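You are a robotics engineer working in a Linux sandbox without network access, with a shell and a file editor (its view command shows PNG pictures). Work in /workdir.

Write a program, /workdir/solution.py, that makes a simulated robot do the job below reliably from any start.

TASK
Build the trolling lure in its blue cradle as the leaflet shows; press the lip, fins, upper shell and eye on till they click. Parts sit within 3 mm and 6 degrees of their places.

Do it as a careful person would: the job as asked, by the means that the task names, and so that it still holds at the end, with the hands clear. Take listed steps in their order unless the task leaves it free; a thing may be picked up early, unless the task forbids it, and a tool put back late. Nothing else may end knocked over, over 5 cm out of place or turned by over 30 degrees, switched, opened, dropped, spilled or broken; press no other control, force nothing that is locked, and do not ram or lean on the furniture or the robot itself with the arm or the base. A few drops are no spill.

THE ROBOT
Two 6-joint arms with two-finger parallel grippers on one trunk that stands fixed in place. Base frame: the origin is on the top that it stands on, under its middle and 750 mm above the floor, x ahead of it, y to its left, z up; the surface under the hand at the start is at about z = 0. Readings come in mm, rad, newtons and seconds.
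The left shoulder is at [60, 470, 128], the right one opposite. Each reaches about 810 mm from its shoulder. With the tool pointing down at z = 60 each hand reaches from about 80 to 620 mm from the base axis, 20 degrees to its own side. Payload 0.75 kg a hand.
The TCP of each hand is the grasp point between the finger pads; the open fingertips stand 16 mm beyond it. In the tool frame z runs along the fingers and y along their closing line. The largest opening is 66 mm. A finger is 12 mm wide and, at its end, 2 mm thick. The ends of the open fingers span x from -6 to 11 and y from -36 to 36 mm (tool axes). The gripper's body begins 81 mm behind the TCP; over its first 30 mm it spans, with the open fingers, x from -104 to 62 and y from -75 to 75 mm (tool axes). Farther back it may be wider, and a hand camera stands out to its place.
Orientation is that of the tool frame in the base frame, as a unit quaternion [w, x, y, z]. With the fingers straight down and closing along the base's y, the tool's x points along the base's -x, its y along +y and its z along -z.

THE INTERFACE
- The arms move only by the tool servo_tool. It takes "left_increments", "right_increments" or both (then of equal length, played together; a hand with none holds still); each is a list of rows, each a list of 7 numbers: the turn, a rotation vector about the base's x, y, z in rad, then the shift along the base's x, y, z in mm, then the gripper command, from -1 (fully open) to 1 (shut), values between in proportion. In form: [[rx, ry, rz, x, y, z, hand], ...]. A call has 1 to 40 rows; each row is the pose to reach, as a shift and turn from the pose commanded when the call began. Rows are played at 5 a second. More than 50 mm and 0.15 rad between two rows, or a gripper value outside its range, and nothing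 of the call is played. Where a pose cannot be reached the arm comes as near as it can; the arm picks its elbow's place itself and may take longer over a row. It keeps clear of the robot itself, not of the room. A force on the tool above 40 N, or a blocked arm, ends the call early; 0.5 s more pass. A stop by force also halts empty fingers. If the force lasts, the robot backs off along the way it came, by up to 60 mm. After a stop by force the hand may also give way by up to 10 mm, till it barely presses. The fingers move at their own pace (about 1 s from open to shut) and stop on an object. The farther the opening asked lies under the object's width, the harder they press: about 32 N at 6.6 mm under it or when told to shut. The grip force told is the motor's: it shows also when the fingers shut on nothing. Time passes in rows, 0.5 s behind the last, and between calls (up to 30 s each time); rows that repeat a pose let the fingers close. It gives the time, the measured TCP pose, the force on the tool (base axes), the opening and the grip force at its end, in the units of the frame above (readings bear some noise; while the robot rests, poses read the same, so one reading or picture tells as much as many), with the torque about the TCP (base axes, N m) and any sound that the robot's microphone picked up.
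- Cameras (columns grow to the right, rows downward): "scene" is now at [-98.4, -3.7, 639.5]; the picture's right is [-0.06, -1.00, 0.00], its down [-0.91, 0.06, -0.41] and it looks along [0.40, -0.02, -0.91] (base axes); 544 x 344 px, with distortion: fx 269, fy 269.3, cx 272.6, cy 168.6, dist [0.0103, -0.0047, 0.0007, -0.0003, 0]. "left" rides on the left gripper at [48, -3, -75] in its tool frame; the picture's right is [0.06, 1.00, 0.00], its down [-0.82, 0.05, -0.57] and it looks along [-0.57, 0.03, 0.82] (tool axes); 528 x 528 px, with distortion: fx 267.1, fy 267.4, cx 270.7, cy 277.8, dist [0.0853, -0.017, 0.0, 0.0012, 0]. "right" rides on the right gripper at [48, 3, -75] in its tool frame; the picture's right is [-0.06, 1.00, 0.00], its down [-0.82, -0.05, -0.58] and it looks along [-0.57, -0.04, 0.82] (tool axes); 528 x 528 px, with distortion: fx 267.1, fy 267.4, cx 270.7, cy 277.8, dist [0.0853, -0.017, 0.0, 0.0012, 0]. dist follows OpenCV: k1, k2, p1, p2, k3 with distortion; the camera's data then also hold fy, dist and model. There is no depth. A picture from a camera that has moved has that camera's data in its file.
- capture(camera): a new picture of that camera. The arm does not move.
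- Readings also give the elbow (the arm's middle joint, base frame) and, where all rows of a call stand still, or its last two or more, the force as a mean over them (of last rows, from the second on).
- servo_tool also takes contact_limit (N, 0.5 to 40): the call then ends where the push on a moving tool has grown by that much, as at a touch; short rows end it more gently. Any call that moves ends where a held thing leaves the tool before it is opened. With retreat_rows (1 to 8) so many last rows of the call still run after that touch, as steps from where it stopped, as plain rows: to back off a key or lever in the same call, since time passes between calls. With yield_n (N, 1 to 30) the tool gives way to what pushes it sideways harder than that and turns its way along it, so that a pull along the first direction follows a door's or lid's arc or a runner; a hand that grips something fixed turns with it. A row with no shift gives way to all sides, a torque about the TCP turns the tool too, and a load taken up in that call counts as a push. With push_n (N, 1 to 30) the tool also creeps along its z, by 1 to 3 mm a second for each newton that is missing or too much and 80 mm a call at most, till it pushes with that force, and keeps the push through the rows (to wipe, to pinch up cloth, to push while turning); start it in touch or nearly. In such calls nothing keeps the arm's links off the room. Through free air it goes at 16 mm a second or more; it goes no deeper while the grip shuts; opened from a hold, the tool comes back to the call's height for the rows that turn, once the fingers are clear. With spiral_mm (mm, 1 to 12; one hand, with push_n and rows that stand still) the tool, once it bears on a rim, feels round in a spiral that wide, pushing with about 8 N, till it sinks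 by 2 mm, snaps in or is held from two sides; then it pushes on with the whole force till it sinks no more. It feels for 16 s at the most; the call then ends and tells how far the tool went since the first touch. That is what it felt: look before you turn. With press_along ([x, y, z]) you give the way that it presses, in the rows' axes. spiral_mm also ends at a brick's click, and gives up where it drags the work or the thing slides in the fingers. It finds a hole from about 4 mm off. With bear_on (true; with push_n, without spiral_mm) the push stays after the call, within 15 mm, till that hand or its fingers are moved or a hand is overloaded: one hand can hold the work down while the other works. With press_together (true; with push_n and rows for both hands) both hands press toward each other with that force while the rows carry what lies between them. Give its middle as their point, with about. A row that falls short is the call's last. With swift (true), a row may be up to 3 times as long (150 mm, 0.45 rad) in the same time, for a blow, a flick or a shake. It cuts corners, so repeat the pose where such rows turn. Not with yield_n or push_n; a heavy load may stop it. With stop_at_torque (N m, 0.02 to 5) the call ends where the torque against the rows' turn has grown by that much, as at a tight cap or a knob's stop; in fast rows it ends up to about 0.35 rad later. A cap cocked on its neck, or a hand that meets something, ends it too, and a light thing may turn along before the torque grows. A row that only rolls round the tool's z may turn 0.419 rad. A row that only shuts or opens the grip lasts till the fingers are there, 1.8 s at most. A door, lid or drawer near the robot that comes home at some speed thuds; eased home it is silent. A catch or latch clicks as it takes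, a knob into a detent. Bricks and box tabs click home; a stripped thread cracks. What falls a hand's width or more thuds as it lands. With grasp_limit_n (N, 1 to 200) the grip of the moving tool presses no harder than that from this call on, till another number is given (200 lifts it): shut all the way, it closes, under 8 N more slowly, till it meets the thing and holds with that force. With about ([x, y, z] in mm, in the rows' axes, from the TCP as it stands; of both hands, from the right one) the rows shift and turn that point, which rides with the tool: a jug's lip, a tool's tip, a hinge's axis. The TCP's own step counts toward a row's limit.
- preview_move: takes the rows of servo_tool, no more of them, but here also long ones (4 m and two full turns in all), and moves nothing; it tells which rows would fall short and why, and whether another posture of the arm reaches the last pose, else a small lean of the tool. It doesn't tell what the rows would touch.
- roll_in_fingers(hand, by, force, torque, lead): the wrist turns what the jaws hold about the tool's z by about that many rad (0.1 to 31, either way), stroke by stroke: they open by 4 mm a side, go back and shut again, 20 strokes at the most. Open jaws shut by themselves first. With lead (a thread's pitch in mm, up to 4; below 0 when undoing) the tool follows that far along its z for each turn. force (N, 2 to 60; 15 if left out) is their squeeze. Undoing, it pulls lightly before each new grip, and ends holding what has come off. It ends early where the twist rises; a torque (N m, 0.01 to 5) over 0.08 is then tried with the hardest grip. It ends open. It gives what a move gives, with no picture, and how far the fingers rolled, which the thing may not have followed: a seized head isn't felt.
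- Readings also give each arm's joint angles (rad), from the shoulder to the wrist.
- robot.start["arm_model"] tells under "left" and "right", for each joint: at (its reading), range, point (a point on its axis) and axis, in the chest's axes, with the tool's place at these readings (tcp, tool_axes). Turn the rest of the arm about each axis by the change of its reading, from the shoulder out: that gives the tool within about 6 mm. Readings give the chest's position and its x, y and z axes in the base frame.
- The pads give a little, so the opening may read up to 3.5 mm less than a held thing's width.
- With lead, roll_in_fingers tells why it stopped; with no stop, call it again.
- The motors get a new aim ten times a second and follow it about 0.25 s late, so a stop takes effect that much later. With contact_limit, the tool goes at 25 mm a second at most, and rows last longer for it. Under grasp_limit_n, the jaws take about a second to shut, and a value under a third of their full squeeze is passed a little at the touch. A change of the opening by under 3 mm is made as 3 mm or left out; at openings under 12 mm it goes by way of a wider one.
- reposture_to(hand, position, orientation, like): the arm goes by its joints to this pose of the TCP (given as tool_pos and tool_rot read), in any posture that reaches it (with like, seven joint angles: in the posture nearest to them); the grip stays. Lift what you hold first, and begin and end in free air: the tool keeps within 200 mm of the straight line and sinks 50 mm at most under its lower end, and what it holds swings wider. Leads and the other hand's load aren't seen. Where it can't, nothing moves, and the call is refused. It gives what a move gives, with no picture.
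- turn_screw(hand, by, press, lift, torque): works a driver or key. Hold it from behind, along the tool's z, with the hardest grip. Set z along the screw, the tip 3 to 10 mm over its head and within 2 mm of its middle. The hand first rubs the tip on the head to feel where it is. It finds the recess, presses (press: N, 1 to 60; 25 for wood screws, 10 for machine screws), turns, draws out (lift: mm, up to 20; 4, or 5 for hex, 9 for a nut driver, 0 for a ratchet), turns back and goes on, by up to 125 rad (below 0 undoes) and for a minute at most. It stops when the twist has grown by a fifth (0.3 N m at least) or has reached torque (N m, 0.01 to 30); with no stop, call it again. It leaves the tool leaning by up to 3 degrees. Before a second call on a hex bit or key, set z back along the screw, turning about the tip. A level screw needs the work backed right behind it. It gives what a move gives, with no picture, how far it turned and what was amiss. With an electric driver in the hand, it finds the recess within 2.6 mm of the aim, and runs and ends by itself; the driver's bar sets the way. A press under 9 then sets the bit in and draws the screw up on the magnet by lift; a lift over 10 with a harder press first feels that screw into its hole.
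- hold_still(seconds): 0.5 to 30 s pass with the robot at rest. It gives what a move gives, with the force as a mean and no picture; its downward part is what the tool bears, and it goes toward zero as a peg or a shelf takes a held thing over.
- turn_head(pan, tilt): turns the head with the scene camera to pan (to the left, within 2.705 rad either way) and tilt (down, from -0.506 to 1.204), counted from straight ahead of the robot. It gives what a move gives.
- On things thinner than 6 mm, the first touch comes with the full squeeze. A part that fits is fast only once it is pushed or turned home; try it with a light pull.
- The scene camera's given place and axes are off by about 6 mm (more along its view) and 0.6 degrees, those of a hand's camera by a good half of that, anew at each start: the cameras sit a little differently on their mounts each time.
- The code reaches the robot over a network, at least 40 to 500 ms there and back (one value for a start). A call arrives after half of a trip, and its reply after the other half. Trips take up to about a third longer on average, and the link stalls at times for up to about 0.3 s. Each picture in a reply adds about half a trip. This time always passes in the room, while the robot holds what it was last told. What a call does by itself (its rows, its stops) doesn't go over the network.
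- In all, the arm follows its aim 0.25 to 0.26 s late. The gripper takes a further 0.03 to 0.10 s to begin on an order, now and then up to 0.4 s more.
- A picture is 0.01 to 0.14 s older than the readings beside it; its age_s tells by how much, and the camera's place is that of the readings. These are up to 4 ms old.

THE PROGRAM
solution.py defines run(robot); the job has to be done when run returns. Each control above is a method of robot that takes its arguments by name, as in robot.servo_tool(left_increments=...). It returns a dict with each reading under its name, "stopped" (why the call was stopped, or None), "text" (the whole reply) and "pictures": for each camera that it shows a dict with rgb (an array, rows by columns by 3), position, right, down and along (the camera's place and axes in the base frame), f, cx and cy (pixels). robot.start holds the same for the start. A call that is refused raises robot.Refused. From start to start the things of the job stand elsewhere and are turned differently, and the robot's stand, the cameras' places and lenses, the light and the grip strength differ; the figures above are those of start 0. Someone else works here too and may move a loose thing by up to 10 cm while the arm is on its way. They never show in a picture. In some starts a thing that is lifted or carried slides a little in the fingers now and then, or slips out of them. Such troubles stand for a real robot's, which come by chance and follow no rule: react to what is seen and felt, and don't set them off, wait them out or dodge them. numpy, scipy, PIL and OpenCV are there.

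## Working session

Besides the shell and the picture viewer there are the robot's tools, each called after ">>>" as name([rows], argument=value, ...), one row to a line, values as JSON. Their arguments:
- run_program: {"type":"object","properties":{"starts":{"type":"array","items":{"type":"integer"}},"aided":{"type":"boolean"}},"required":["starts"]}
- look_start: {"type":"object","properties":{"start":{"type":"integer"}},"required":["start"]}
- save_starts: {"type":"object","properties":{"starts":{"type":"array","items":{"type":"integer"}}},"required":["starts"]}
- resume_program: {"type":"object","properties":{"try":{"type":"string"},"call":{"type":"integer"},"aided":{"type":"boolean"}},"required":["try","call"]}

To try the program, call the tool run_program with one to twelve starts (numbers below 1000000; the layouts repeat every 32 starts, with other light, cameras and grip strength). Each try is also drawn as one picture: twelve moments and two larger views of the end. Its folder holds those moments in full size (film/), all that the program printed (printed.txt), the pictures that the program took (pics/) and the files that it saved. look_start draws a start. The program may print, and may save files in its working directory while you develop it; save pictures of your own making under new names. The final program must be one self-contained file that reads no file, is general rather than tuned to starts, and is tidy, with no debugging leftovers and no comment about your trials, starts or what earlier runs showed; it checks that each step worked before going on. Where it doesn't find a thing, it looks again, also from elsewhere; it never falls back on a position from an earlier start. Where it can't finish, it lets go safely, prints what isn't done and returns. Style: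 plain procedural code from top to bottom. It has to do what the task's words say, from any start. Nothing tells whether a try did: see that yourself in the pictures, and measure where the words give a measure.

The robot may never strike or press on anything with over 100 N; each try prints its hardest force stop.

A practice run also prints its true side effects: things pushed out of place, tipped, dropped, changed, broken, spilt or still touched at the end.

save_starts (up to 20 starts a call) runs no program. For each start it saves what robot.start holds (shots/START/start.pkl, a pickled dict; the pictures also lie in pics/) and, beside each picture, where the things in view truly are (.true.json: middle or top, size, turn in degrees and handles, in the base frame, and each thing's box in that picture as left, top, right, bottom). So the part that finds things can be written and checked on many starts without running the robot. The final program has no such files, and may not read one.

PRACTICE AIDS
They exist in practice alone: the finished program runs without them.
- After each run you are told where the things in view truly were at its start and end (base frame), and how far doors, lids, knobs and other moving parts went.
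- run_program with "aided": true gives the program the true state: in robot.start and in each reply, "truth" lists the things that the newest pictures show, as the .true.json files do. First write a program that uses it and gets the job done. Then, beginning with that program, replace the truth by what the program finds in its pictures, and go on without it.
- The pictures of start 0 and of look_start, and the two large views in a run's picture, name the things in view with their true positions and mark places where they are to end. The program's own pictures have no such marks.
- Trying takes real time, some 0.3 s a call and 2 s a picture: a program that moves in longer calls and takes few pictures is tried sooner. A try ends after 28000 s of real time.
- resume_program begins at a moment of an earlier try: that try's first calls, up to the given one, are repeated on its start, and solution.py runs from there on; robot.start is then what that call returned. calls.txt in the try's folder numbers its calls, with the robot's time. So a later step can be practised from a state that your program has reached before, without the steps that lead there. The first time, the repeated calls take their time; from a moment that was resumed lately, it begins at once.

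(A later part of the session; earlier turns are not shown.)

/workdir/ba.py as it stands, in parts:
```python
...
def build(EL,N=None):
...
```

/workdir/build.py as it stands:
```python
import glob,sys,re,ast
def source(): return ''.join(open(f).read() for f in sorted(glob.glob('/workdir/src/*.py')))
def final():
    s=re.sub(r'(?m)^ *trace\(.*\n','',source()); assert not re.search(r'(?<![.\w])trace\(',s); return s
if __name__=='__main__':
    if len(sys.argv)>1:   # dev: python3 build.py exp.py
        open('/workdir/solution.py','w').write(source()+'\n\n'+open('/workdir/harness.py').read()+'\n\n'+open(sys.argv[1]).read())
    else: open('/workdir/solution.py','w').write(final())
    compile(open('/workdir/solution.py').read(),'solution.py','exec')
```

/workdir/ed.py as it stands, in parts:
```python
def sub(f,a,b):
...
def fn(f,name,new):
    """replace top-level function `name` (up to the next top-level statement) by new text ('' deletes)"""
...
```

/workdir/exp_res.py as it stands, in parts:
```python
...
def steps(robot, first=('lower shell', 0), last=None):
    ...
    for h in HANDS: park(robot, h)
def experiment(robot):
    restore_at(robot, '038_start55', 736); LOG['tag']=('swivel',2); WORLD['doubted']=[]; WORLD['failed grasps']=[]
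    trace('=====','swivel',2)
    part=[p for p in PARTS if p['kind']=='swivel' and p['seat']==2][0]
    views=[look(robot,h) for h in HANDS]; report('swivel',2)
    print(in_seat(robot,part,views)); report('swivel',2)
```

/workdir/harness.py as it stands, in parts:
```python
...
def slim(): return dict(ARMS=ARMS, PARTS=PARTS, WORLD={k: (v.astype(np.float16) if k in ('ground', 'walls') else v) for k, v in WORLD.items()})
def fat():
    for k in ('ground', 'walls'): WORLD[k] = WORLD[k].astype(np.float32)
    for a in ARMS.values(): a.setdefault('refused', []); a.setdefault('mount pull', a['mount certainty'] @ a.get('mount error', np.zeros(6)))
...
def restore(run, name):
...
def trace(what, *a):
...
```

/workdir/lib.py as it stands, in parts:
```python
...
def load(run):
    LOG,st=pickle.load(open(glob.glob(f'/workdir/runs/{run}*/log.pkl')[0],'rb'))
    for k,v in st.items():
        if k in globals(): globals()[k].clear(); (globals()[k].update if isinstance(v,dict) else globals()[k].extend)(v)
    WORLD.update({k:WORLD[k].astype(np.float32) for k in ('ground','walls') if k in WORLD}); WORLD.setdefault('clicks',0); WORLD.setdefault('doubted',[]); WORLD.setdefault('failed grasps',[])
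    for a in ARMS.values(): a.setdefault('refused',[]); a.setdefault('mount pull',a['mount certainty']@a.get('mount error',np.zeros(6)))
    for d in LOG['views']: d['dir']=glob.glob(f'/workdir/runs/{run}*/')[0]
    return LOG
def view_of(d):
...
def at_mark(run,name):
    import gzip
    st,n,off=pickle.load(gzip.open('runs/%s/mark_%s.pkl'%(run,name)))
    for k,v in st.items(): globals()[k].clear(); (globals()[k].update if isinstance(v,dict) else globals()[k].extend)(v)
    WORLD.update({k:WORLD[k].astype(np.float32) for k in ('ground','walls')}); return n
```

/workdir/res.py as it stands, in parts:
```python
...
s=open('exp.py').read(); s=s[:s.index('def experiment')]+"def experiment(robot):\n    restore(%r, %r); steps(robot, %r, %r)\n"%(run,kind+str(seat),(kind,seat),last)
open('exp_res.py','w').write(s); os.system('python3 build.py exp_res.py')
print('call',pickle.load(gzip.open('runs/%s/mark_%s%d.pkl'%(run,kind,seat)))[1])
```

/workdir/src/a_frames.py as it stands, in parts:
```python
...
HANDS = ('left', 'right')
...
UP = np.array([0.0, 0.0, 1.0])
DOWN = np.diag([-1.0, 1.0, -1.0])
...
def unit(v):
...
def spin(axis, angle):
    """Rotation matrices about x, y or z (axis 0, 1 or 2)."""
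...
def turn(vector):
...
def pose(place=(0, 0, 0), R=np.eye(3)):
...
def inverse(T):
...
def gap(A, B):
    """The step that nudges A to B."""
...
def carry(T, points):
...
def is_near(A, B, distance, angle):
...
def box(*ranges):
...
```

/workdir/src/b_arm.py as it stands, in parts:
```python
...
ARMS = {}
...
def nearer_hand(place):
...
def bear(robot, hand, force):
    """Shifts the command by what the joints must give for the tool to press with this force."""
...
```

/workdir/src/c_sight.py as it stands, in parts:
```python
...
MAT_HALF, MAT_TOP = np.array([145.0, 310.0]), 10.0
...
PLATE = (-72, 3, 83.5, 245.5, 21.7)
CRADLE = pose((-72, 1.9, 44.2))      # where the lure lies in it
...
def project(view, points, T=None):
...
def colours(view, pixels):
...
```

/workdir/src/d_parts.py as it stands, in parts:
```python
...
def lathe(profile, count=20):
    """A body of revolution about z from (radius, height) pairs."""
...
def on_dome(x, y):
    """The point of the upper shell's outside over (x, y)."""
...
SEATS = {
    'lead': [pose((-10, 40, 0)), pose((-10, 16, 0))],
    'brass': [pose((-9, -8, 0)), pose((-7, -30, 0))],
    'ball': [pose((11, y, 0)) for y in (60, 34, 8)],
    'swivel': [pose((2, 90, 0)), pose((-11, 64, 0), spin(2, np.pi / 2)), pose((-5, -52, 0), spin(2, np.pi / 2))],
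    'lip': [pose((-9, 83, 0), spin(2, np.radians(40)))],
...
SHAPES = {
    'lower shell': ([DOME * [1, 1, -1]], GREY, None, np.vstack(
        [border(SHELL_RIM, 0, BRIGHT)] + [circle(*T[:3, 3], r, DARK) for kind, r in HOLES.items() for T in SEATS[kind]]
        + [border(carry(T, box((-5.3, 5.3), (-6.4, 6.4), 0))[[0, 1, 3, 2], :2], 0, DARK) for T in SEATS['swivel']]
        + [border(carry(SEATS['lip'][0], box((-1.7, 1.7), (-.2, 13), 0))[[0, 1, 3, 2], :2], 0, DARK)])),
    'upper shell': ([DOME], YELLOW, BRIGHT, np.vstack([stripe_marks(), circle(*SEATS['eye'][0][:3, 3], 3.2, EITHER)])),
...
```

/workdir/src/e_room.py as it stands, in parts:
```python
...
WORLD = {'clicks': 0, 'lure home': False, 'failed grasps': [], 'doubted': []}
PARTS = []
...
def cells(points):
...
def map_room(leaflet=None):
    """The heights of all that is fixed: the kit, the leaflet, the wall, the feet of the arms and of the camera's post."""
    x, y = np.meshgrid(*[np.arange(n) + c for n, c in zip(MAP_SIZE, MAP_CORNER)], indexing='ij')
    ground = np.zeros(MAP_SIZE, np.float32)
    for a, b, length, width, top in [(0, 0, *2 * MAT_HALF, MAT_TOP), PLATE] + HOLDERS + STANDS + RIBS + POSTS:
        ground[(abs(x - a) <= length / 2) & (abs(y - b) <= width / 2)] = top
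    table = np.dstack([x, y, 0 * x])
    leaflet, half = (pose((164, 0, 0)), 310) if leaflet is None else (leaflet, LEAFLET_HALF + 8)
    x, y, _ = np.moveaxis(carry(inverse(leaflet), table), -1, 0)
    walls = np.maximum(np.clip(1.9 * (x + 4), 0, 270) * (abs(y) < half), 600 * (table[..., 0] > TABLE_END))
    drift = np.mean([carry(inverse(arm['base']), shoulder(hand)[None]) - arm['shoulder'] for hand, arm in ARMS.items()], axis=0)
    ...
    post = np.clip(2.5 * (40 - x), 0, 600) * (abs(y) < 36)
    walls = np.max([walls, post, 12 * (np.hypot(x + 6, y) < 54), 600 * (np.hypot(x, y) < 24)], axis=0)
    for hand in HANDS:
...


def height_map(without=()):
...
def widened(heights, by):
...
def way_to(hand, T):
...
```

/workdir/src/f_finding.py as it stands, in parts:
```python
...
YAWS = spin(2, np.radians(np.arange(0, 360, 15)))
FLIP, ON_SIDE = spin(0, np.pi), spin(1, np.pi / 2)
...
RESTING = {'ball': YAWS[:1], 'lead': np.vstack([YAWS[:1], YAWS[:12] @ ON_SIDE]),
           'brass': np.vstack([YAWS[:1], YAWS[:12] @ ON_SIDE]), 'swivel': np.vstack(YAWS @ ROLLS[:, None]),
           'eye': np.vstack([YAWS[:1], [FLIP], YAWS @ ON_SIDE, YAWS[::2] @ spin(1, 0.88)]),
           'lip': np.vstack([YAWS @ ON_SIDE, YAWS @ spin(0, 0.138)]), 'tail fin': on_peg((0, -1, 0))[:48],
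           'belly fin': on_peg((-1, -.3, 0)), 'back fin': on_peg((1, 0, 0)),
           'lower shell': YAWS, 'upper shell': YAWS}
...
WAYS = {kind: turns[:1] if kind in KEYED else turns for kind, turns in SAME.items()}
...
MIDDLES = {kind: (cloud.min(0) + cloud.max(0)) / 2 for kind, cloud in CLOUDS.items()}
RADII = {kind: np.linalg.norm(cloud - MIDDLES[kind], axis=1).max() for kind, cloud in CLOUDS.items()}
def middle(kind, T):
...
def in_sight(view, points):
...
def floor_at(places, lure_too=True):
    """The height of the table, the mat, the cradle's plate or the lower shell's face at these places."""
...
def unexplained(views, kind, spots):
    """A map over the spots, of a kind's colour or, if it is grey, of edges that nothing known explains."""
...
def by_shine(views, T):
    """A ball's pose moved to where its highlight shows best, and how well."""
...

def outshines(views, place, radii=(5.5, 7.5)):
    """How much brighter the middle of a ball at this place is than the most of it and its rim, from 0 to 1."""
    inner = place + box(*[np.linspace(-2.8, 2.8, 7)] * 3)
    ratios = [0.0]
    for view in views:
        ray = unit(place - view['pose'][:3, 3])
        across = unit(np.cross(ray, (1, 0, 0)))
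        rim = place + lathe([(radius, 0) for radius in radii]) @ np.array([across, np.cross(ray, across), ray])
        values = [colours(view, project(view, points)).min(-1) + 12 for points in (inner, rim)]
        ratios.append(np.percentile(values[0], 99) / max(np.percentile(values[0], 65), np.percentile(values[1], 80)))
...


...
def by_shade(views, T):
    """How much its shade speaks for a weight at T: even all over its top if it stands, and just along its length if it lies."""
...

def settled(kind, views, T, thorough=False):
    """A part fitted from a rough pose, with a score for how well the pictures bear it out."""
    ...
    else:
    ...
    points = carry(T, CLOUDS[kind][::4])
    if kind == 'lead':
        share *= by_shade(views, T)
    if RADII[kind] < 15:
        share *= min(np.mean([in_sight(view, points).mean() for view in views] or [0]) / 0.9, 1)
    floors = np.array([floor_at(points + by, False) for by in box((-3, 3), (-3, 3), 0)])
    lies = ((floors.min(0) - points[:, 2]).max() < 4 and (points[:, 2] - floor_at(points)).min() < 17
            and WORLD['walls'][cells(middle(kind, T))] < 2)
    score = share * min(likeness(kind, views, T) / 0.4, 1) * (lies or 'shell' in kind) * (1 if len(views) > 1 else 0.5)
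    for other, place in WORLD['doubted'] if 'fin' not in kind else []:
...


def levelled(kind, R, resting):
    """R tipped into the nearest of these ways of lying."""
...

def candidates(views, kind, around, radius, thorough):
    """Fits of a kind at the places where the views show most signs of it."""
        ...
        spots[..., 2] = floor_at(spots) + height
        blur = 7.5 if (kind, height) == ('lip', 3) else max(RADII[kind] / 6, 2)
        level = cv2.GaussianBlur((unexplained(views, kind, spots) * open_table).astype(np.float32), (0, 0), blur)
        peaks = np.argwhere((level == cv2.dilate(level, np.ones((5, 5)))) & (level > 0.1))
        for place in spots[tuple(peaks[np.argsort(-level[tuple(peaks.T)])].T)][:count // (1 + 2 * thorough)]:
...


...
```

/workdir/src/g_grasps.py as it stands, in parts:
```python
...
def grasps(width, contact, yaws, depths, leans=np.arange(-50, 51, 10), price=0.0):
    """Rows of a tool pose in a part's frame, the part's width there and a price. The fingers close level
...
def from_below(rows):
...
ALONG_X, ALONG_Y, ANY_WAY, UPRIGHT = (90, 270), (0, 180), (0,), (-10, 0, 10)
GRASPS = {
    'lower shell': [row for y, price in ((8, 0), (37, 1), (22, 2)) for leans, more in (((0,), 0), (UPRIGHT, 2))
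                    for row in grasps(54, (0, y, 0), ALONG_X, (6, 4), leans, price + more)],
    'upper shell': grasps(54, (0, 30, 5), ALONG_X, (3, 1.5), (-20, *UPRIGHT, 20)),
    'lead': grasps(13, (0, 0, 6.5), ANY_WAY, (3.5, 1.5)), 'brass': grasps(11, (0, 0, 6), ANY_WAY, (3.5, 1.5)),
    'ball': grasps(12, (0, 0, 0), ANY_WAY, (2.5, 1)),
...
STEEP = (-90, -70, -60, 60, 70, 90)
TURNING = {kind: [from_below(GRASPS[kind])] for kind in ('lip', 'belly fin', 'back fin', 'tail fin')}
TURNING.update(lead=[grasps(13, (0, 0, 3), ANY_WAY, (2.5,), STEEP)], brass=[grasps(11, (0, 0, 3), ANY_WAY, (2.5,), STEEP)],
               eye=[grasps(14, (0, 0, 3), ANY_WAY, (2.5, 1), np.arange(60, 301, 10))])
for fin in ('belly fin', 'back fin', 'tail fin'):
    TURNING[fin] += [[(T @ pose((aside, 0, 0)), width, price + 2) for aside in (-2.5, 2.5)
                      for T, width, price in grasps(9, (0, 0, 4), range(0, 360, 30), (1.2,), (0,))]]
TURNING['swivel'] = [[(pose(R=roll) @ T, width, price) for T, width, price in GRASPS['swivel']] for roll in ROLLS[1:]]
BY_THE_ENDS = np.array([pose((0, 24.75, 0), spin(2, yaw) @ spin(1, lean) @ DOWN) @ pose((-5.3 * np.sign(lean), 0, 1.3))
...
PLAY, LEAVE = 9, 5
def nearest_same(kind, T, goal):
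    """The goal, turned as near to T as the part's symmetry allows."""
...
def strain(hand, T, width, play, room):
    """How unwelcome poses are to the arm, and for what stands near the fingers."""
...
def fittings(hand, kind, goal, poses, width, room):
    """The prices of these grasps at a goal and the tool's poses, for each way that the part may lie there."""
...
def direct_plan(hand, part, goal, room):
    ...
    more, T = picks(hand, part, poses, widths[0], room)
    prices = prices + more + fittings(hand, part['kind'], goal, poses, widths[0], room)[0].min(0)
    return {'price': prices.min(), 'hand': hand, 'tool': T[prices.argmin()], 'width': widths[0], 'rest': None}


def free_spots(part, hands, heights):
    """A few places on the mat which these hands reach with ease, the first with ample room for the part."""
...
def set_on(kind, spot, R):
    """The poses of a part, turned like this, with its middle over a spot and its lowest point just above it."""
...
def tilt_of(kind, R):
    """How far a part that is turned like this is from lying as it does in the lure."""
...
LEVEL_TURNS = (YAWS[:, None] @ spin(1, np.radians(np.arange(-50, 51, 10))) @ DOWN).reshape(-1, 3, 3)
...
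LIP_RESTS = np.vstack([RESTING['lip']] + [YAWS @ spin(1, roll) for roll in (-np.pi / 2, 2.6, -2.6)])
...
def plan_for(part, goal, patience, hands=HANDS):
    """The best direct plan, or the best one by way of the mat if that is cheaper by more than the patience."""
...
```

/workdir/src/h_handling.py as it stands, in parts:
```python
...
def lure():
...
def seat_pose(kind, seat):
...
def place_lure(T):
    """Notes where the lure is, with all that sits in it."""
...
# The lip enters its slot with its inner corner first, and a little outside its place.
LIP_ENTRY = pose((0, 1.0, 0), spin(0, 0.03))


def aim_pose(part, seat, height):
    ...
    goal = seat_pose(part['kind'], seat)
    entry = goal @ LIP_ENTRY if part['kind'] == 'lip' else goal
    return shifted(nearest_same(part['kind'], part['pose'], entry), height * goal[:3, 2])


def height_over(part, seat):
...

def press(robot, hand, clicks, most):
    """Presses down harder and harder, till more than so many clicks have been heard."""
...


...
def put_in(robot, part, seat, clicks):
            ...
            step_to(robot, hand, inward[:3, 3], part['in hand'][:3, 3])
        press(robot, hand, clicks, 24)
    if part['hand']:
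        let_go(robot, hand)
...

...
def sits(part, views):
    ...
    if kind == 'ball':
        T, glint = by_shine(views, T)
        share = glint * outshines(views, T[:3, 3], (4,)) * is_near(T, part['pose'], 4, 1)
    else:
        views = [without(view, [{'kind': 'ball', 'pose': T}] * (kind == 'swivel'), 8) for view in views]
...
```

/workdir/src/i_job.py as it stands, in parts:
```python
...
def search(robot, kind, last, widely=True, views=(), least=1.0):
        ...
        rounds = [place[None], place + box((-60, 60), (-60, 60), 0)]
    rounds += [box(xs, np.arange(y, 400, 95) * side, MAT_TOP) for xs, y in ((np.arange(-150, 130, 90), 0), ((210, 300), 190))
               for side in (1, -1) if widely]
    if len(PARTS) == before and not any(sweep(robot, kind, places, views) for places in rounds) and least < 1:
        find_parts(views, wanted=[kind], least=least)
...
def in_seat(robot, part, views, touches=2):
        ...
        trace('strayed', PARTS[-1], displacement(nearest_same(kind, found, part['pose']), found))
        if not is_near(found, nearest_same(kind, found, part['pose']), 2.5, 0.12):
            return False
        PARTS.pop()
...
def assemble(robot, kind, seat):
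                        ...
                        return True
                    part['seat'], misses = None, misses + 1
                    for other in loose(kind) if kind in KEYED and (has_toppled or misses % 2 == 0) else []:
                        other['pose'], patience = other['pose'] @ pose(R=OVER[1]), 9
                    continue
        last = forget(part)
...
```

View /workdir/v/b.png

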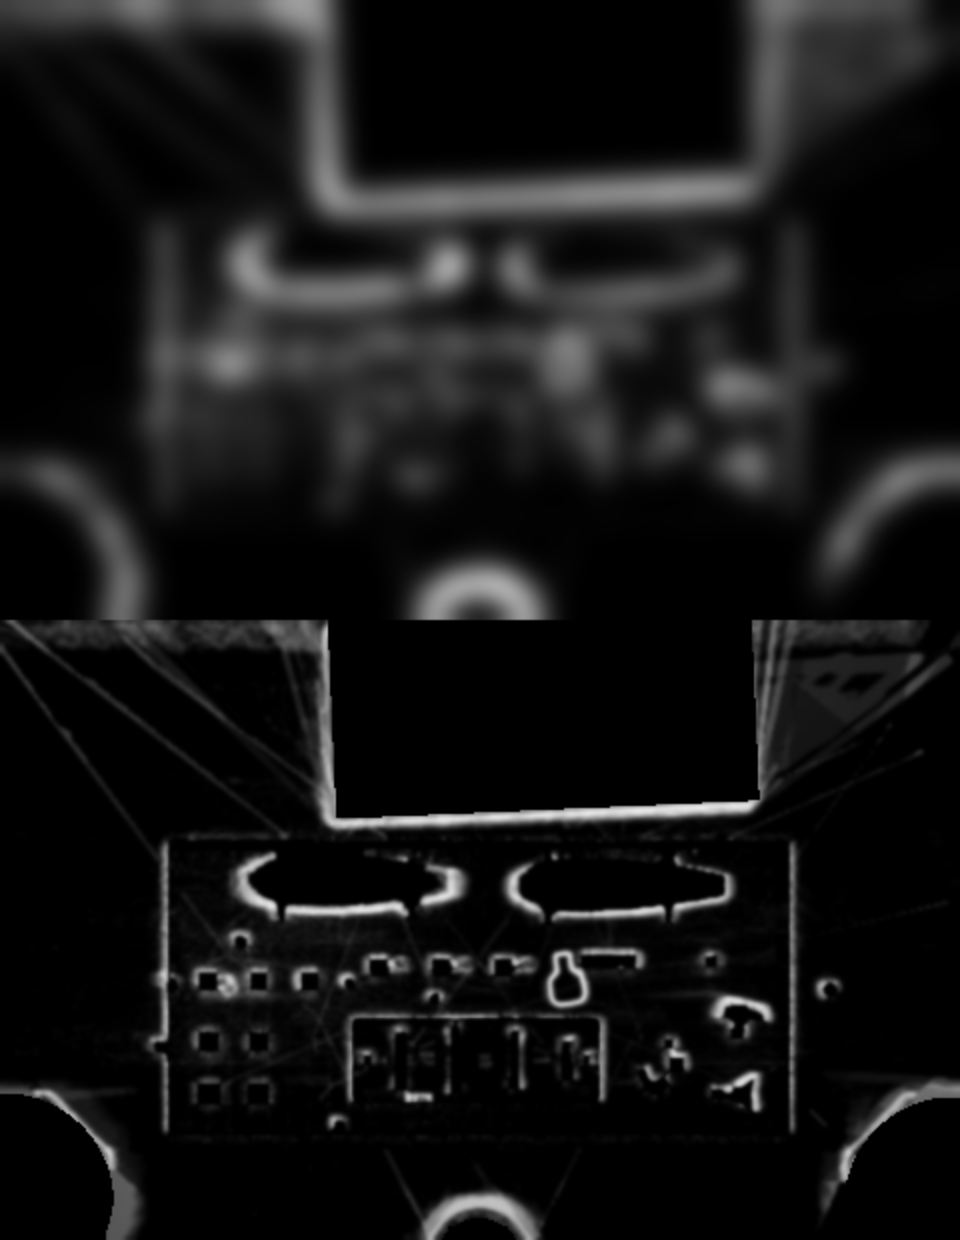

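```bash
cd /workdir && cat > t102.py <<'E'
exec(open('lib.py').read())
def outlined(signs):
    rim = SHAPES['lip'][3][:, :3] - MIDDLES['lip']
    levels = []
    for R in YAWS @ ON_SIDE:
        kernel = np.zeros((33, 33), np.float32)
        kernel[tuple(((rim @ R.T)[:, :2] / 2 + 16).round().astype(int).T)] = 1
        levels.append(cv2.filter2D(signs, -1, kernel / kernel.sum() - 0.5 / kernel.size))
    return np.max(levels, axis=0)
for f in sorted(glob.glob('runs/042_start*')+glob.glob('runs/03[78]_start*')):
    run=f[5:]; L=load(run); at_mark(run,'lower shell0')
    lip=[p for p in PARTS if p['kind']=='lip']
    if lip and abs(lip[0]['pose'][2,0])<.9: continue
    PARTS[:]=[p for p in PARTS if p['kind'] not in('lip','swivel','ball','lead')]
    V=[view_of(d) for d in L['views'] if d['tag']=='survey' and d['widths'][d['hand']]>60]
    xs,ys=np.arange(-250,370,2.),np.arange(-480,480,2.)
    spots=np.stack([*np.meshgrid(xs,ys,indexing='ij'),np.zeros((len(xs),len(ys)))],-1); spots[...,2]=floor_at(spots)+3
    open_table = cv2.erode(WORLD['walls'][cells(spots)], np.ones((7, 7))) == 0
    U=(unexplained(V,'lip',spots)*open_table).astype(np.float32)
    print(run,[middle('lip',p['pose']).round() for p in lip])
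    for level in (cv2.GaussianBlur(U,(0,0),7.5),outlined(np.minimum(U,.5)*2),):
        peaks=np.argwhere((level==cv2.dilate(level,np.ones((5,5))))&(level>.1)); peaks=peaks[np.argsort(-level[tuple(peaks.T)])]
        print('   ',*['%d,%d:%.2f'%(*spots[tuple(p)][:2],level[tuple(p)]) for p in peaks][:12])
E
python3 t102.py
```

```text
037_start26 []
    228,-328:0.37 170,-236:0.28 170,-186:0.28 68,132:0.27 172,-92:0.25 96,226:0.25 56,298:0.25 174,66:0.25 98,32:0.24 24,80:0.24 -40,134:0.24 -94,-268:0.22
    -44,-224:0.78 -54,-216:0.68 220,-328:0.62 230,-330:0.57 200,-324:0.56 -54,-232:0.55 96,-224:0.52 186,-308:0.52 252,-324:0.51 106,-224:0.51 102,216:0.50 194,-314:0.50
042_start141 []
    -218,-20:0.34 -218,18:0.32 102,32:0.32 368,178:0.31 96,228:0.29 178,-194:0.28 46,238:0.27 180,148:0.27 8,248:0.27 20,-86:0.25 -8,44:0.24 168,36:0.24
    10,-86:0.80 -4,-84:0.62 0,-96:0.58 -26,-266:0.55 8,38:0.55 106,38:0.53 100,220:0.51 364,166:0.51 64,230:0.51 34,244:0.50 112,218:0.50 -234,-32:0.49
```

```bash
cd /workdir && cat > fix1.py <<'E'
exec(open('ed.py').read())
# ---- lip outline
sub('f','''def candidates(views''','''def lip_outlines(signs):
    """How well a map, of 2 mm to the cell, shows the outline of a flat lip round each cell."""
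    levels = []
    for R in YAWS @ ON_SIDE:
        kernel = np.zeros((33, 33), np.float32)
        kernel[tuple((((SHAPES['lip'][3][:, :3] - MIDDLES['lip']) @ R.T)[:, :2] / 2 + 16).round().astype(int).T)] = 1
        levels.append(cv2.filter2D(np.minimum(2 * signs, 1), -1, kernel / kernel.sum() - 0.5 / kernel.size))
    return np.max(levels, axis=0)


def candidates(views''')
sub('f','''        blur = 7.5 if (kind, height) == ('lip', 3) else max(RADII[kind] / 6, 2)
        level = cv2.GaussianBlur((unexplained(views, kind, spots) * open_table).astype(np.float32), (0, 0), blur)
''','''        signs = (unexplained(views, kind, spots) * open_table).astype(np.float32)
        level = lip_outlines(signs) if height == 3 else cv2.GaussianBlur(signs, (0, 0), max(RADII[kind] / 6, 2))
''')
# ---- seated ball
sub('f','''def outshines(views, place, radii=(5.5, 7.5)):
    """How much brighter the middle of a ball at this place is than the most of it and its rim, from 0 to 1."""
    inner = place + box(*[np.linspace(-2.8, 2.8, 7)] * 3)
    ratios = [0.0]
    for view in views:
        ray = unit(place - view['pose'][:3, 3])
        across = unit(np.cross(ray, (1, 0, 0)))
        rim = place + lathe([(radius, 0) for radius in radii]) @ np.array([across, np.cross(ray, across), ray])
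''','''def facing_view(view, place, points):
    """Points of a flat pattern, set at a place square to the line of sight."""
    ray = unit(place - view['pose'][:3, 3])
    across = unit(np.cross(ray, (1, 0, 0)))
    return place + points @ np.array([across, np.cross(ray, across), ray])


def highlight(view, place):
    """How far the brightest spot of a ball at this place outshines all that is round the spot."""
    spots = lathe([(radius, 0) for radius in np.arange(0, 4.6, 0.5)], 40)
    points = facing_view(view, place, spots[:, None] + np.vstack([0 * UP, lathe([(3, 0)], 16)]))
    white = np.log(colours(view, project(view, points)).min(-1) + 12)
    return ((white[:, 0] - np.percentile(white[:, 1:], 85, axis=1)) * in_sight(view, points).all(1)).max()


def outshines(views, place):
    """How much brighter the middle of a ball at this place is than the most of it and its rim, from 0 to 1."""
    inner = place + box(*[np.linspace(-2.8, 2.8, 7)] * 3)
    ratios = [0.0]
    for view in views:
        rim = facing_view(view, place, lathe([(5.5, 0), (7.5, 0)]))
''')
sub('h','''        T, glint = by_shine(views, T)
        share = glint * outshines(views, T[:3, 3], (4,)) * is_near(T, part['pose'], 4, 1)
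''','''        share = 0.75 * max([highlight(view, T[:3, 3]) for view in views], default=0)
''')
sub('i','''        if not is_near(found, nearest_same(kind, found, part['pose']), 2.5, 0.12):
''','''        if not is_near(found, nearest_same(kind, found, part['pose']), 8 if kind == 'ball' else 2.5, 0.12):
''')
# ---- false leads
sub('f','''def settled(kind''','''def is_buried(points):
    """Whether these points of a thing reach well into the cradle's ribs or, away from its holes, into the lure."""
    x, y, z = carry(inverse(CRADLE), points).T
    in_lure = (floor_at(points) == CRADLE[2, 3]) & (1.5 < -z) & (-z < on_dome(x, y)[:, 2] - 1.5)
    in_ribs = (floor_at(points, False) == PLATE[4]) & (points[:, 2] < WORLD['ground'][cells(points)] - 2)
    to_hole = min(np.hypot(*T[:2, 3] - (x.mean(), y.mean())) for seats in SEATS.values() for T in seats)
    return (in_lure | in_ribs).mean() > 0.2 and (to_hole > 5 or z.mean() < -5)


def settled(kind''')
sub('f','''    if kind == 'lead':
        share *= by_shade(views, T)
''','''    afloat = (points[:, 2] - floor_at(points)).min()
    if kind == 'lead':
        share *= by_shade(views, T) * (0.6 if afloat > 6 or is_buried(points) else 1)
''')
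sub('f','''    lies = ((floors.min(0) - points[:, 2]).max() < 4 and (points[:, 2] - floor_at(points)).min() < 17
            and WORLD['walls'][cells(middle(kind, T))] < 2)
''','''    lies = (floors.min(0) - points[:, 2]).max() < 4 and afloat < 17 and WORLD['walls'][cells(middle(kind, T))] < 2
''')
sub('i','''    rounds += [box(xs, np.arange(y, 400, 95) * side, MAT_TOP) for xs, y in ((np.arange(-150, 130, 90), 0), ((210, 300), 190))
               for side in (1, -1) if widely]
''','''    rows = ((np.arange(-150, 130, 90), 0), ((210, 300), 190), (ARMS['left']['base'][0, 3] + 80, 50))
    rounds += [box(xs, np.arange(y, 400, 95) * side, MAT_TOP) for xs, y in rows for side in (1, -1) if widely]
''')
sub('e','''12 * (np.hypot(x + 6, y) < 54), 600 * (np.hypot(x, y) < 24)]''','''40 * (np.hypot(x, y) < 46), 600 * (np.hypot(x, y) < 24)]''')
# ---- upper shell
sub('h','''LIP_ENTRY = pose((0, 1.0, 0), spin(0, 0.03))
''','''# The upper shell enters a little toward the tail, which keeps it off the lip's tab.
OFF_SEAT = {'lip': pose((0, 1.0, 0), spin(0, 0.03)), 'upper shell': pose((0, -0.6, 0))}
''')
sub('h','''    entry = goal @ LIP_ENTRY if part['kind'] == 'lip' else goal
''','''    entry = goal @ OFF_SEAT.get(part['kind'], pose())
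''')
sub('h','''def press(robot''','''def wiggle(robot, part, seat):
    """Pushes the held upper shell lightly to all sides, till it has sunk over the lip's tab and the fins' pegs."""
    for x, y in ((0, -1), (1, 0), (-1, 0), (0, 1), (1, -1), (-1, -1), (0, 0)):
        if height_over(part, seat) < 3.5:
            break
        bear(robot, part['hand'], np.array([13.0 * x, 13.0 * y, -8]))
        trace('wiggle', x, y, gap(seat_pose(part['kind'], seat), part['pose'])[3:], ARMS[part['hand']]['force'])


def press(robot''')
sub('h','''        press(robot, hand, clicks, 24)
''','''        if kind == 'upper shell':
            wiggle(robot, part, seat)
        press(robot, hand, clicks, 24)
''')
sub('i','''                    part['seat'], misses = None, misses + 1
''','''                    part['seat'], misses = None, misses + 1
                    if kind == 'upper shell':
                        place_lure(CRADLE)
''')
# ---- relays
sub('g','''TURNING = {kind: [from_below(GRASPS[kind])] for kind in ('lip', 'belly fin', 'back fin', 'tail fin')}
''','''FINS = ('belly fin', 'back fin', 'tail fin')
TURNING = {'lip': [from_below(GRASPS['lip'])]}
''')
sub('g','''for fin in ('belly fin', 'back fin', 'tail fin'):
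    TURNING[fin] += [[(T @ pose((aside, 0, 0)), width, price + 2) for aside in (-2.5, 2.5)
                      for T, width, price in grasps(9, (0, 0, 4), range(0, 360, 30), (1.2,), (0,))]]
''','''for fin, yaws, blade in zip(FINS, (ALONG_Y, ALONG_Y, ALONG_X), ((-21, -7, 0), (22, -3, 0), (0, -28, 0))):
    TURNING[fin] = [from_below(grasps(9, (0, 0, 4), yaws, (2, 0.8), np.arange(-60, 61, 10))),
                    [(T @ pose((aside, 0, 0)), width, price + 2) for aside in (-2.5, 2.5)
                     for T, width, price in grasps(9, (0, 0, 4), range(0, 360, 30), (1.2,), (0,))],
                    [(pose(blade, ON_SIDE @ R @ spin(0, np.pi / 2) @ spin(2, 0)) @ pose(), 3, 0) for R in YAWS]]
''')
E
python3 - <<'E'
import re
s=open('/workdir/fix1.py').read()
s=s.replace("[(pose(blade, ON_SIDE @ R @ spin(0, np.pi / 2) @ spin(2, 0)) @ pose(), 3, 0) for R in YAWS]]","[(pose(blade, R @ spin(0, side * np.pi / 2)), 3, 0) for R in YAWS for side in (1, -1)]]")
s+='''
sub('g','def strain(hand, T, width, play, room):','def strain(hand, T, width, play, room, flattest=-0.55):')
sub('g','(T[..., 2, 2] < -0.55)','(T[..., 2, 2] < flattest)')
sub('g',\'\'\'def picks(hand\'\'\',\'\'\'def repeats(T, earlier, within):
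    """How many of the earlier poses are like each of these."""
    return sum((np.linalg.norm(T[..., :3, :] - one[:3], axis=-2) < [.3, .3, .3, within]).all(-1) for one in earlier)


def picks(hand\'\'\')
sub('g',\'\'\'    prices = strain(hand, T, width, PLAY, room) + 0.1 * way_to(hand, T)
    for failed in WORLD['failed grasps']:
        prices += 3 * (np.linalg.norm(T[..., :3, :] - failed[:3], axis=-2) < [.3, .3, .3, 8]).all(-1)
\'\'\',\'\'\'    prices = strain(hand, T, width, PLAY, room) + 0.1 * way_to(hand, T) + 3 * repeats(T, WORLD['failed grasps'], 8)
\'\'\')
sub('e',"'failed grasps': [],","'failed grasps': [], 'set down': [],")
sub('h',"    trace('down', disp","    WORLD['set down'].append(T)\\n    trace('down', disp")
sub('g',"np.radians(np.arange(-50, 51, 10))) @ DOWN).reshape(-1, 3, 3)\\n",\'\'\'np.radians(np.arange(-60, 61, 10))) @ DOWN).reshape(-1, 3, 3)
# From what tilt these still come to stand when let go. If that is out of reach, they are laid in this other way,
# with a heading that lets the next grasp right them.
RIGHTING = {'eye': (0.15, ON_SIDE), **dict.fromkeys(FINS, (1.42, FLIP))}
\'\'\')
fn('g','landings',\'\'\'
def best_at_each_lean(poses, prices):
    leans = np.arctan2(poses[:, 2, 0], -poses[:, 2, 2]).round(2)
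    return [np.where(leans == lean, prices, np.inf).argmin() for lean in np.unique(leans[np.isfinite(prices)])]


def landings(hand, part, goal, room):
    """Spots for this hand to set the part down, ways for it to lie, and the price of going on from each spot and way."""
    kind = part['kind']
    spots = free_spots(part, (hand, nearer_hand(goal[:3, 3])), room[0])
    lies = np.vstack([YAWS[:1 if len(WAYS[kind]) > 2 else None]] + [YAWS @ R for R in RIGHTING.get(kind, ())[1:]])
    rests = np.array([set_on(kind, spot, lies) for spot in spots])
    poses, widths, prices = (np.array(column) for column in zip(*GRASPS[kind]))
    flips = [T for T, _, _ in TURNING[kind][0] if T[:3, 2] @ unit(MIDDLES[kind]) > 0.55] if kind in FINS else []
    onward = np.full(rests.shape[:2], 20.0)
    for side in HANDS:
        cost = prices + fittings(side, kind, goal, poses, widths[0], room)[0].min(0)
        best = best_at_each_lean(poses, cost)
        T = rests[:, :, None, None] @ WAYS[kind][:24, None] @ np.reshape([*poses[best], *flips], (-1, 4, 4))
        cost = strain(side, T, widths[0], PLAY, room) + np.r_[cost[best], np.zeros(len(flips))]
        onward = np.minimum(onward, cost.min((2, 3), initial=np.inf))
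    return spots, lies, onward
\'\'\')
sub('g',\'\'\'    kind, (spots, onward) = part['kind'], landing
    R = np.vstack([LEVEL_TURNS @ spin(0, cant) for cant in np.radians((0, 30, -30))[:3 if kind == 'swivel' else 1]])
    R = R @ in_hand[:3, :3]
    R = LIP_RESTS if kind == 'lip' else R[tilt_of(kind, R) < tilt_of(kind, R).min() + 0.4]
    tilt = tilt_of(kind, R)
    rests = np.array([set_on(kind, spot, R) for spot in spots])
    cramped = np.arange(len(spots))[:, None] * 0.3 + (np.arange(len(spots))[:, None] > 2) * (1 + 10 * tilt)
    prices = strain(hand, rests @ inverse(in_hand), width, LEAVE, room) + 14 * tilt + cramped
    heading = np.einsum('yij,rwij->ryw', YAWS[:onward.shape[1]], R[:, None] @ WAYS[kind][:, :3, :3]).max(2).argmax(1)
    prices += np.where(tilt < 0.4, onward[:, heading] - onward.min(), 5)
\'\'\',\'\'\'    kind, (spots, lies, onward) = part['kind'], landing
    cants = (0, 30, -30) if kind == 'swivel' else (45, -45) if kind in FINS and width < 4 else (0,)
    R = np.vstack([LEVEL_TURNS @ spin(0, cant) for cant in np.radians(cants)]) @ in_hand[:3, :3]
    R = LIP_RESTS if kind == 'lip' else R[(tilt_of(kind, R) < tilt_of(kind, R).min() + 0.6) | (kind in RIGHTING)]
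    tilt, (most, halfway) = tilt_of(kind, R), RIGHTING.get(kind, (np.inf, FLIP))
    rests = np.array([set_on(kind, spot, R) for spot in spots])
    T = rests @ inverse(in_hand)
    cramped = np.arange(len(spots))[:, None] * 0.3 + (np.arange(len(spots))[:, None] > 2) * (1 + 10 * tilt)
    prices = strain(hand, T, width, LEAVE, room, -0.45 if kind in FINS else -0.55) + cramped
    prices += np.where(tilt < most, 14 * tilt, 30 + 28 * np.abs(tilt - tilt_of(kind, halfway)))
    lie = np.einsum('yij,rwij->ryw', lies, R[:, None] @ WAYS[kind][:, :3, :3]).max(2).argmax(1)
    prices += np.where((tilt < 0.4) | (tilt > most), onward[:, lie] - onward.min(), 5) + 3 * repeats(T, WORLD['set down'], 60)
\'\'\')
sub('g',\'\'\'        prices, leans = prices + more, np.arctan2(poses[:, 2, 0], -poses[:, 2, 2]).round(2)
        for lean in np.unique(leans[np.isfinite(prices)]):
            best = np.where(leans == lean, prices, np.inf).argmin()
\'\'\',\'\'\'        prices += more
        for best in best_at_each_lean(poses, prices):
\'\'\')
'''
open('/workdir/fix1.py','w').write(s)
E
python3 fix1.py && sed -i "s/WORLD.setdefault('failed grasps',\[\])/WORLD.setdefault('failed grasps',[]); WORLD.setdefault('set down',[])/; s/    WORLD.update({k:WORLD\[k\].astype(np.float32) for k in ('ground','walls')}); return n/    WORLD.setdefault('set down',[]); WORLD.update({k:WORLD[k].astype(np.float32) for k in ('ground','walls')}); return n/" lib.py && grep -n "def restore" -A16 harness.py; sed -n '/^def best_rest/,/^def plan_for/p' src/g_grasps.py
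```

```text
38:def restore(run, name):
39-    st, LOG['n'], LOG['offset'] = pickle.load(gzip.open('/workdir/runs/%s/mark_%s.pkl' % (run, name), 'rb'))
40-    for k, v in st.items(): globals()[k].clear(); (globals()[k].update if isinstance(v, dict) else globals()[k].extend)(v)
41-    fat()
42-def truth(name=None):
43-    if LOG.get('offset') is None:
44-        LOG['offset'] = np.array([t for t in LOG['truth0'] if t['name'] == 'upper lure shell'][0]['centre']) - [100, -140, 30]
45-    return [dict(t, centre=np.array(t['centre']) - LOG['offset']) for t in LOG['truth'] if name is None or name in t['name']]
46-def down(x, y, z, yaw=0, pitch=0, roll=0):
47-    return pose((x, y, z), spin(2, np.radians(yaw)) @ spin(1, np.radians(pitch)) @ spin(0, np.radians(roll)) @ DOWN)
48-_run = run
49-def run(robot):
50-    robot = Rec(robot); t0 = time.time()
51-    try: experiment(robot)
52-    finally:
53-        save(); print('calls', LOG['n'], 'pics', len(LOG['views']), 'sim t', round(LOG['t']), 'real', round(time.time() - t0), 'cpu', round(time.process_time()))
54-def txt(r,h):
--
76:def restore_at(robot, run, n):
77-    L, st = pickle.load(open('/workdir/runs/%s/log.pkl' % run, 'rb'))
78-    for k, v in st.items(): globals()[k].clear(); (globals()[k].update if isinstance(v, dict) else globals()[k].extend)(v)
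79-    PARTS[:] = [d for d in L['views'] if d['n'] <= n][-1]['parts']
80-    LOG['n'], LOG['offset'] = n, L.get('offset')
81-    r = [c[3] for c in L['calls'] if c[0] <= n and 't' in c[3]][-1]
82-    for h in HANDS:
83-        inc = [c[2][h + '_increments'] for c in L['calls'] if c[0] <= n and h + '_increments' in c[2]][-1]
84-        ARMS[h].update(grip=inc[2][6], slack=np.zeros(6), q=backward(h, read_pose(r, h)))
85-    fat()
86-    note_reply(r)
def best_rest(hand, part, in_hand, width, landing, room):
    """The price of the best way to set down a part that is held like this, and the part's pose there."""
    kind, (spots, lies, onward) = part['kind'], landing
    cants = (0, 30, -30) if kind == 'swivel' else (45, -45) if kind in FINS and width < 4 else (0,)
    R = np.vstack([LEVEL_TURNS @ spin(0, cant) for cant in np.radians(cants)]) @ in_hand[:3, :3]
    R = LIP_RESTS if kind == 'lip' else R[(tilt_of(kind, R) < tilt_of(kind, R).min() + 0.6) | (kind in RIGHTING)]
    tilt, (most, halfway) = tilt_of(kind, R), RIGHTING.get(kind, (np.inf, FLIP))
    rests = np.array([set_on(kind, spot, R) for spot in spots])
    T = rests @ inverse(in_hand)
    cramped = np.arange(len(spots))[:, None] * 0.3 + (np.arange(len(spots))[:, None] > 2) * (1 + 10 * tilt)
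    prices = strain(hand, T, width, LEAVE, room, -0.45 if kind in FINS else -0.55) + cramped
    prices += np.where(tilt < most, 14 * tilt, 30 + 28 * np.abs(tilt - tilt_of(kind, halfway)))
    lie = np.einsum('yij,rwij->ryw', lies, R[:, None] @ WAYS[kind][:, :3, :3]).max(2).argmax(1)
    prices += np.where((tilt < 0.4) | (tilt > most), onward[:, lie] - onward.min(), 5) + 3 * repeats(T, WORLD['set down'], 60)
    if kind == 'lip':
        flat = np.isfinite(prices) & (np.abs(R[:, 2, 0]) > 0.9)
        standing_up = [strain(side, rests[flat][:, None] @ BY_THE_ENDS, 49.5, PLAY, room) for side in HANDS if flat.any()]
        prices[flat] += np.sort(np.hstack(standing_up)).clip(0, 20)[:, :3].mean(1) if flat.any() else 0
    return prices.min(), rests.reshape(-1, 4, 4)[prices.argmin()]


def relay_plan(hand, part, goal, room):
    """The best way for a hand to set the part down again, better placed and turned for its way to the goal."""
    landing, plans = landings(hand, part, goal, room), [{'price': np.inf}]
    for rows in [GRASPS[part['kind']]] + TURNING.get(part['kind'], []):
        poses, widths, prices = (np.array(column) for column in zip(*rows))
        more, T = picks(hand, part, poses, widths[0], room)
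        prices += more
        for best in best_at_each_lean(poses, prices):
            price, rest = best_rest(hand, part, inverse(T[best]) @ part['pose'], widths[0], landing, room)
            plans.append({'price': prices[best] + price, 'hand': hand, 'tool': T[best], 'width': widths[0], 'rest': rest})
    return min(plans, key=lambda plan: plan['price'])


def plan_for(part, goal, patience, hands=HANDS):
```

```bash
cd /workdir && python3 - <<'E'
exec(open('ed.py').read())
sub('g','        prices += more\n','        prices = prices + more\n')
sub('g','30 + 28 * np.abs(tilt','45 + 28 * np.abs(tilt')
sub('harness.py','def fat():',"def fat():\n    WORLD.setdefault('set down', [])") if 'def fat():\n' in open('harness.py').read() else print('nofat')
E
grep -n "def fat" -A4 harness.py
cat > t103.py <<'E'
exec(open('lib.py').read())
run,kind,R0=sys.argv[1],sys.argv[2],eval(sys.argv[3]); rng=np.random.default_rng(1)
load(run); at_mark(run,kind+'0'); map_room(); part=[p for p in PARTS if p['kind']==kind][0]; goal=seat_pose(kind,0); first=part['pose']
for trial in range(int(sys.argv[4])):
    WORLD['set down']=[]
    H=height_map([part])
    while trial:
        spot=np.array([rng.uniform(-200,130),rng.uniform(-330,330),0]); spot[2]=floor_at(spot)
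        if widened(H,22)[cells(spot)]==spot[2]: break
    part['pose']=set_on(kind,spot,YAWS[rng.integers(24)]@R0) if trial else first
    o=[str(middle(kind,part['pose'])[:2].round())]; patience=9; t0=time.time()
    for k in range(5):
        p=plan_for(part,goal,patience)
        if not np.isfinite(p['price']): o.append('INF'); break
        lean=np.degrees(np.arccos(-p['tool'][2,2]))
        if p['rest'] is None: o.append('%s direct %.0f lean %.0f'%(p['hand'][0],p['price'],lean)); break
        T=p['rest']@inverse(part['pose'])@p['tool']; WORLD['set down'].append(T)
        o.append('%s%.0f w%d %.0f>%.0f tilt %.0f'%(p['hand'][0],p['price']-patience,p['width'],lean,np.degrees(np.arccos(-T[2,2])),np.degrees(tilt_of(kind,p['rest'][:3,:3])))); patience+=6
        R=p['rest'][:3,:3]; R=levelled(kind,R,RESTING[kind][:48] if kind in FINS and tilt_of(kind,R)<1.45 else RESTING[kind] if kind!='tail fin' else RESTING[kind]@FLIP) if kind!='tail fin' else turn(np.cross(R[:,2]*(1 if R[2,2]>.1 else -1),UP)/np.linalg.norm(np.cross(R[:,2],UP)+1e-9)*np.arccos(R[2,2]*(1 if R[2,2]>.1 else -1)))@R
        for _ in range(3*(kind!='tail fin')): R=levelled(kind,R,RESTING[kind])
        part['pose']=set_on(kind,np.array([*middle(kind,p['rest'])[:2],MAT_TOP]),R)
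    print(' | '.join(o),'%.0fs'%(time.time()-t0),flush=True)
E
(python3 t103.py 042_start128 'belly fin' 'RESTING[kind][48]' 7 > o1.txt 2>&1 &  python3 t103.py 042_start133 eye 'ON_SIDE' 8 > o2.txt 2>&1; wait); cat o1.txt o2.txt
```

```text
29:def fat():
30-    WORLD.setdefault('set down', [])
31-    for k in ('ground', 'walls'): WORLD[k] = WORLD[k].astype(np.float32)
32-    for a in ARMS.values(): a.setdefault('refused', []); a.setdefault('mount pull', a['mount certainty'] @ a.get('mount error', np.zeros(6)))
33-def save():
Traceback (most recent call last):
  File "/workdir/t103.py", line 2, in <module>
    run,kind,R0=sys.argv[1],sys.argv[2],eval(sys.argv[3]); rng=np.random.default_rng(1)
                                        ~~~~^^^^^^^^^^^^^
  File "<string>", line 1, in <module>
NameError: name 'kind' is not defined
[ -25. -146.] | l direct 1 lean 20 0s
[-133. -157.] | r direct 11 lean 40 4s
[124. 305.] | l49 w14 0>0 tilt 90 | l direct 4 lean 50 3s
[120.  11.] | l50 w14 0>0 tilt 90 | l direct 4 lean 50 3s
[-187.   19.] | l52 w14 18>10 tilt 90 | l direct 4 lean 50 2s
[ -48. -289.] | r direct 6 lean 50 0s
[ 70. 121.] | l direct 5 lean 40 0s
[-173.  234.] | l direct 5 lean 40 0s
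```

```bash
cd /workdir && sed -i 's/run,kind,R0=sys.argv\[1\],sys.argv\[2\],eval(sys.argv\[3\]);/run,kind=sys.argv[1:3]; R0=eval(sys.argv[3]);/' t103.py; (python3 t103.py 042_start128 'belly fin' 'RESTING[kind][48]' 7 > o1.txt 2>&1 &  (python3 t103.py 042_start133 eye 'FLIP' 4;  python3 t103.py 042_start128 'belly fin' 'spin(0,np.pi/2)@spin(2,-.3)' 4) > o2.txt 2>&1; wait); cat o1.txt o2.txt
```

```text
[-165.  -79.] | r51 w9 3>10 tilt 180 | l29 w9 41>50 tilt 80 | r direct 1 lean 10 4s
[-133. -157.] | r26 w9 51>50 tilt 70 | r direct 1 lean 3 2s
[124. 305.] | l46 w9 3>10 tilt 180 | l28 w9 41>50 tilt 80 | r direct 2 lean 20 4s
[120.  11.] | l29 w9 31>60 tilt 80 | r direct 4 lean 21 2s
[ -48. -289.] | r29 w9 31>60 tilt 80 | r direct 1 lean 3 1s
[  -4. -158.] | r46 w9 3>10 tilt 180 | l29 w9 41>50 tilt 80 | r direct 1 lean 10 4s
[ 70. 121.] | r28 w9 41>50 tilt 80 | r direct 1 lean 3 2s
[ -25. -146.] | l direct 1 lean 20 0s
[-133. -157.] | r53 w14 50>40 tilt 90 | l direct 5 lean 50 3s
[124. 305.] | l53 w14 40>50 tilt 90 | l direct 4 lean 50 3s
[120.  11.] | l58 w14 40>40 tilt 100 | l direct 6 lean 40 3s
[-165.  -79.] | r51 w9 3>10 tilt 180 | l29 w9 41>50 tilt 80 | r direct 1 lean 10 4s
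/workdir/t103.py:15: RuntimeWarning: invalid value encountered in arccos
  lean=np.degrees(np.arccos(-p['tool'][2,2]))
[-133. -157.] | r18 w3 2>45 tilt 45 | r direct 1 lean nan 1s
[124. 305.] | l18 w3 2>45 tilt 45 | r direct 2 lean 10 1s
[120.  11.] | r18 w3 2>45 tilt 45 | r direct 1 lean nan 1s
```

```bash
cd /workdir && python3 - <<'E'
exec(open('ed.py').read())
sub('g','np.where(tilt < most, 14 * tilt, 45','np.where(tilt < most, 14 * tilt + 30 * (kind in FINS) * np.maximum(tilt - 1.25, 0), 45')
E
cat > multi.py <<'E'
# python3 multi.py "run:kind:seat[:lastkind:lastseat][:code]" ... : one solution.py for several resumes; prints the calls
import sys,gzip,pickle,os
s=open('exp.py').read(); s=s[:s.index('def experiment')]+"def experiment(robot):\n    t = robot.start['t']\n"
for a in sys.argv[1:]:
    run,kind,seat,*r=a.split(':'); last=(r[0],int(r[1])) if len(r)>1 else (kind,int(seat)); code=r[-1] if len(r)%2 else 'pass'
    n=pickle.load(gzip.open('runs/%s/mark_%s%s.pkl'%(run,kind,seat)))[1]
    t=[c[3]['t'] for c in pickle.load(open('runs/%s/log.pkl'%run,'rb'))[0]['calls'] if c[0]<=n and 't' in c[3]][-1]
    s+="    if abs(t - %r) < 3: restore(%r, %r); %s; return steps(robot, %r, %r)\n"%(t,run,kind+seat,code,(kind,int(seat)),last); print(run,'call',n,'t',t)
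s+="    print('no match', t)\n"
open('exp_res.py','w').write(s); os.system('python3 build.py exp_res.py')
E
python3 multi.py "042_start131:upper shell:0:eye:0:OFF_SEAT.pop('upper shell')" "042_start128:belly fin:0" "042_start133:eye:0" "042_start136:lead:1:WORLD['walls'][:]=np.where(WORLD['walls']==12,0,WORLD['walls'])" 2>&1 | tail -5; sed -n 1,28p harness.py
```

```text
Traceback (most recent call last):
  File "/workdir/multi.py", line 5, in <module>
    run,kind,seat,*r=a.split(':'); last=(r[0],int(r[1])) if len(r)>1 else (kind,int(seat)); code=r[-1] if len(r)%2 else 'pass'
                                              ~~~^^^^^^
ValueError: invalid literal for int() with base 10: "]=np.where(WORLD['walls']==12,0,WORLD['walls'])"
import gzip, pickle, time, glob, os
np.set_printoptions(precision=2, suppress=True, linewidth=190)
LOG = {'calls': [], 'views': [], 'truth': None, 'n': 0, 't': 0, 'marks': []}
class Rec:
    def __init__(s, r):
        s.r = r; s.start = r.start; s.Refused = r.Refused; LOG['truth'] = r.start.get('truth'); LOG['truth0'] = LOG['truth']
        LOG['all'] = {}
    def __getattr__(s, name):
        f = getattr(s.r, name)
        def call(**k):
            rep = f(**k); LOG['n'] += 1; LOG['t'] = rep.get('t', LOG['t']); LOG['last'] = rep
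            extra = {a: b for a, b in rep.items() if not a.startswith(('left', 'right', 'chest', 'head', 'text', 'truth', 'pictures', 'taken', 'stops so far', 'stopped in')) and a != 't' and b is not None}
            if extra: trace('reply', *[str(b)[:75] for b in extra.values()])
            if rep.get('truth'): LOG['truth'] = rep['truth']
            LOG['calls'].append((LOG['n'], name, {a: (b if not a.endswith('increments') else (a[0], len(b), b[-1])) for a, b in k.items()},
                                 {a: b for a, b in rep.items() if a not in ('pictures', 'truth')}))
            return rep
        return call
_look = look
def look(robot, hand, *a, **k):
    v = _look(robot, hand, *a, **k)
    LOG['views'].append(dict({a: b for a, b in v.items() if not (isinstance(b, np.ndarray) and b.size > 1000)}, n=LOG['n'], truth=LOG['truth'], tag=LOG.get('tag'),
                             tools={h: tool(h) for h in HANDS}, widths={h: ARMS[h]['width'] for h in HANDS}, qs={h: ARMS[h]['q'] for h in HANDS},
                             parts=[dict(p) for p in PARTS]))
    os.makedirs('views', exist_ok=True); cv2.imwrite('views/%d.png' % LOG['n'], v['rgb'][:, :, ::-1], [cv2.IMWRITE_PNG_COMPRESSION, 1])
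    return v
STATE = ('ARMS', 'PARTS', 'WORLD')
def slim(): return dict(ARMS=ARMS, PARTS=PARTS, WORLD={k: (v.astype(np.float16) if k in ('ground', 'walls') else v) for k, v in WORLD.items()})
```

```bash
cd /workdir && sed -i "s/a.split(':')/a.split('|')/" multi.py && python3 multi.py "042_start131|upper shell|0|eye|0|OFF_SEAT.pop('upper shell')" "042_start128|belly fin|0" "042_start133|eye|0" "042_start136|lead|1|W=WORLD['walls'].copy(); map_room(); WORLD['walls']=np.maximum(np.where(W==12,0,W), 40*(WORLD['walls']==40)).astype(np.float32)" 2>&1 | tail -5
```

```text
042_start131 call 789 t 1327.4
042_start128 call 587 t 953.7
042_start133 call 828 t 1402.8
042_start136 call 181 t 412.5
```

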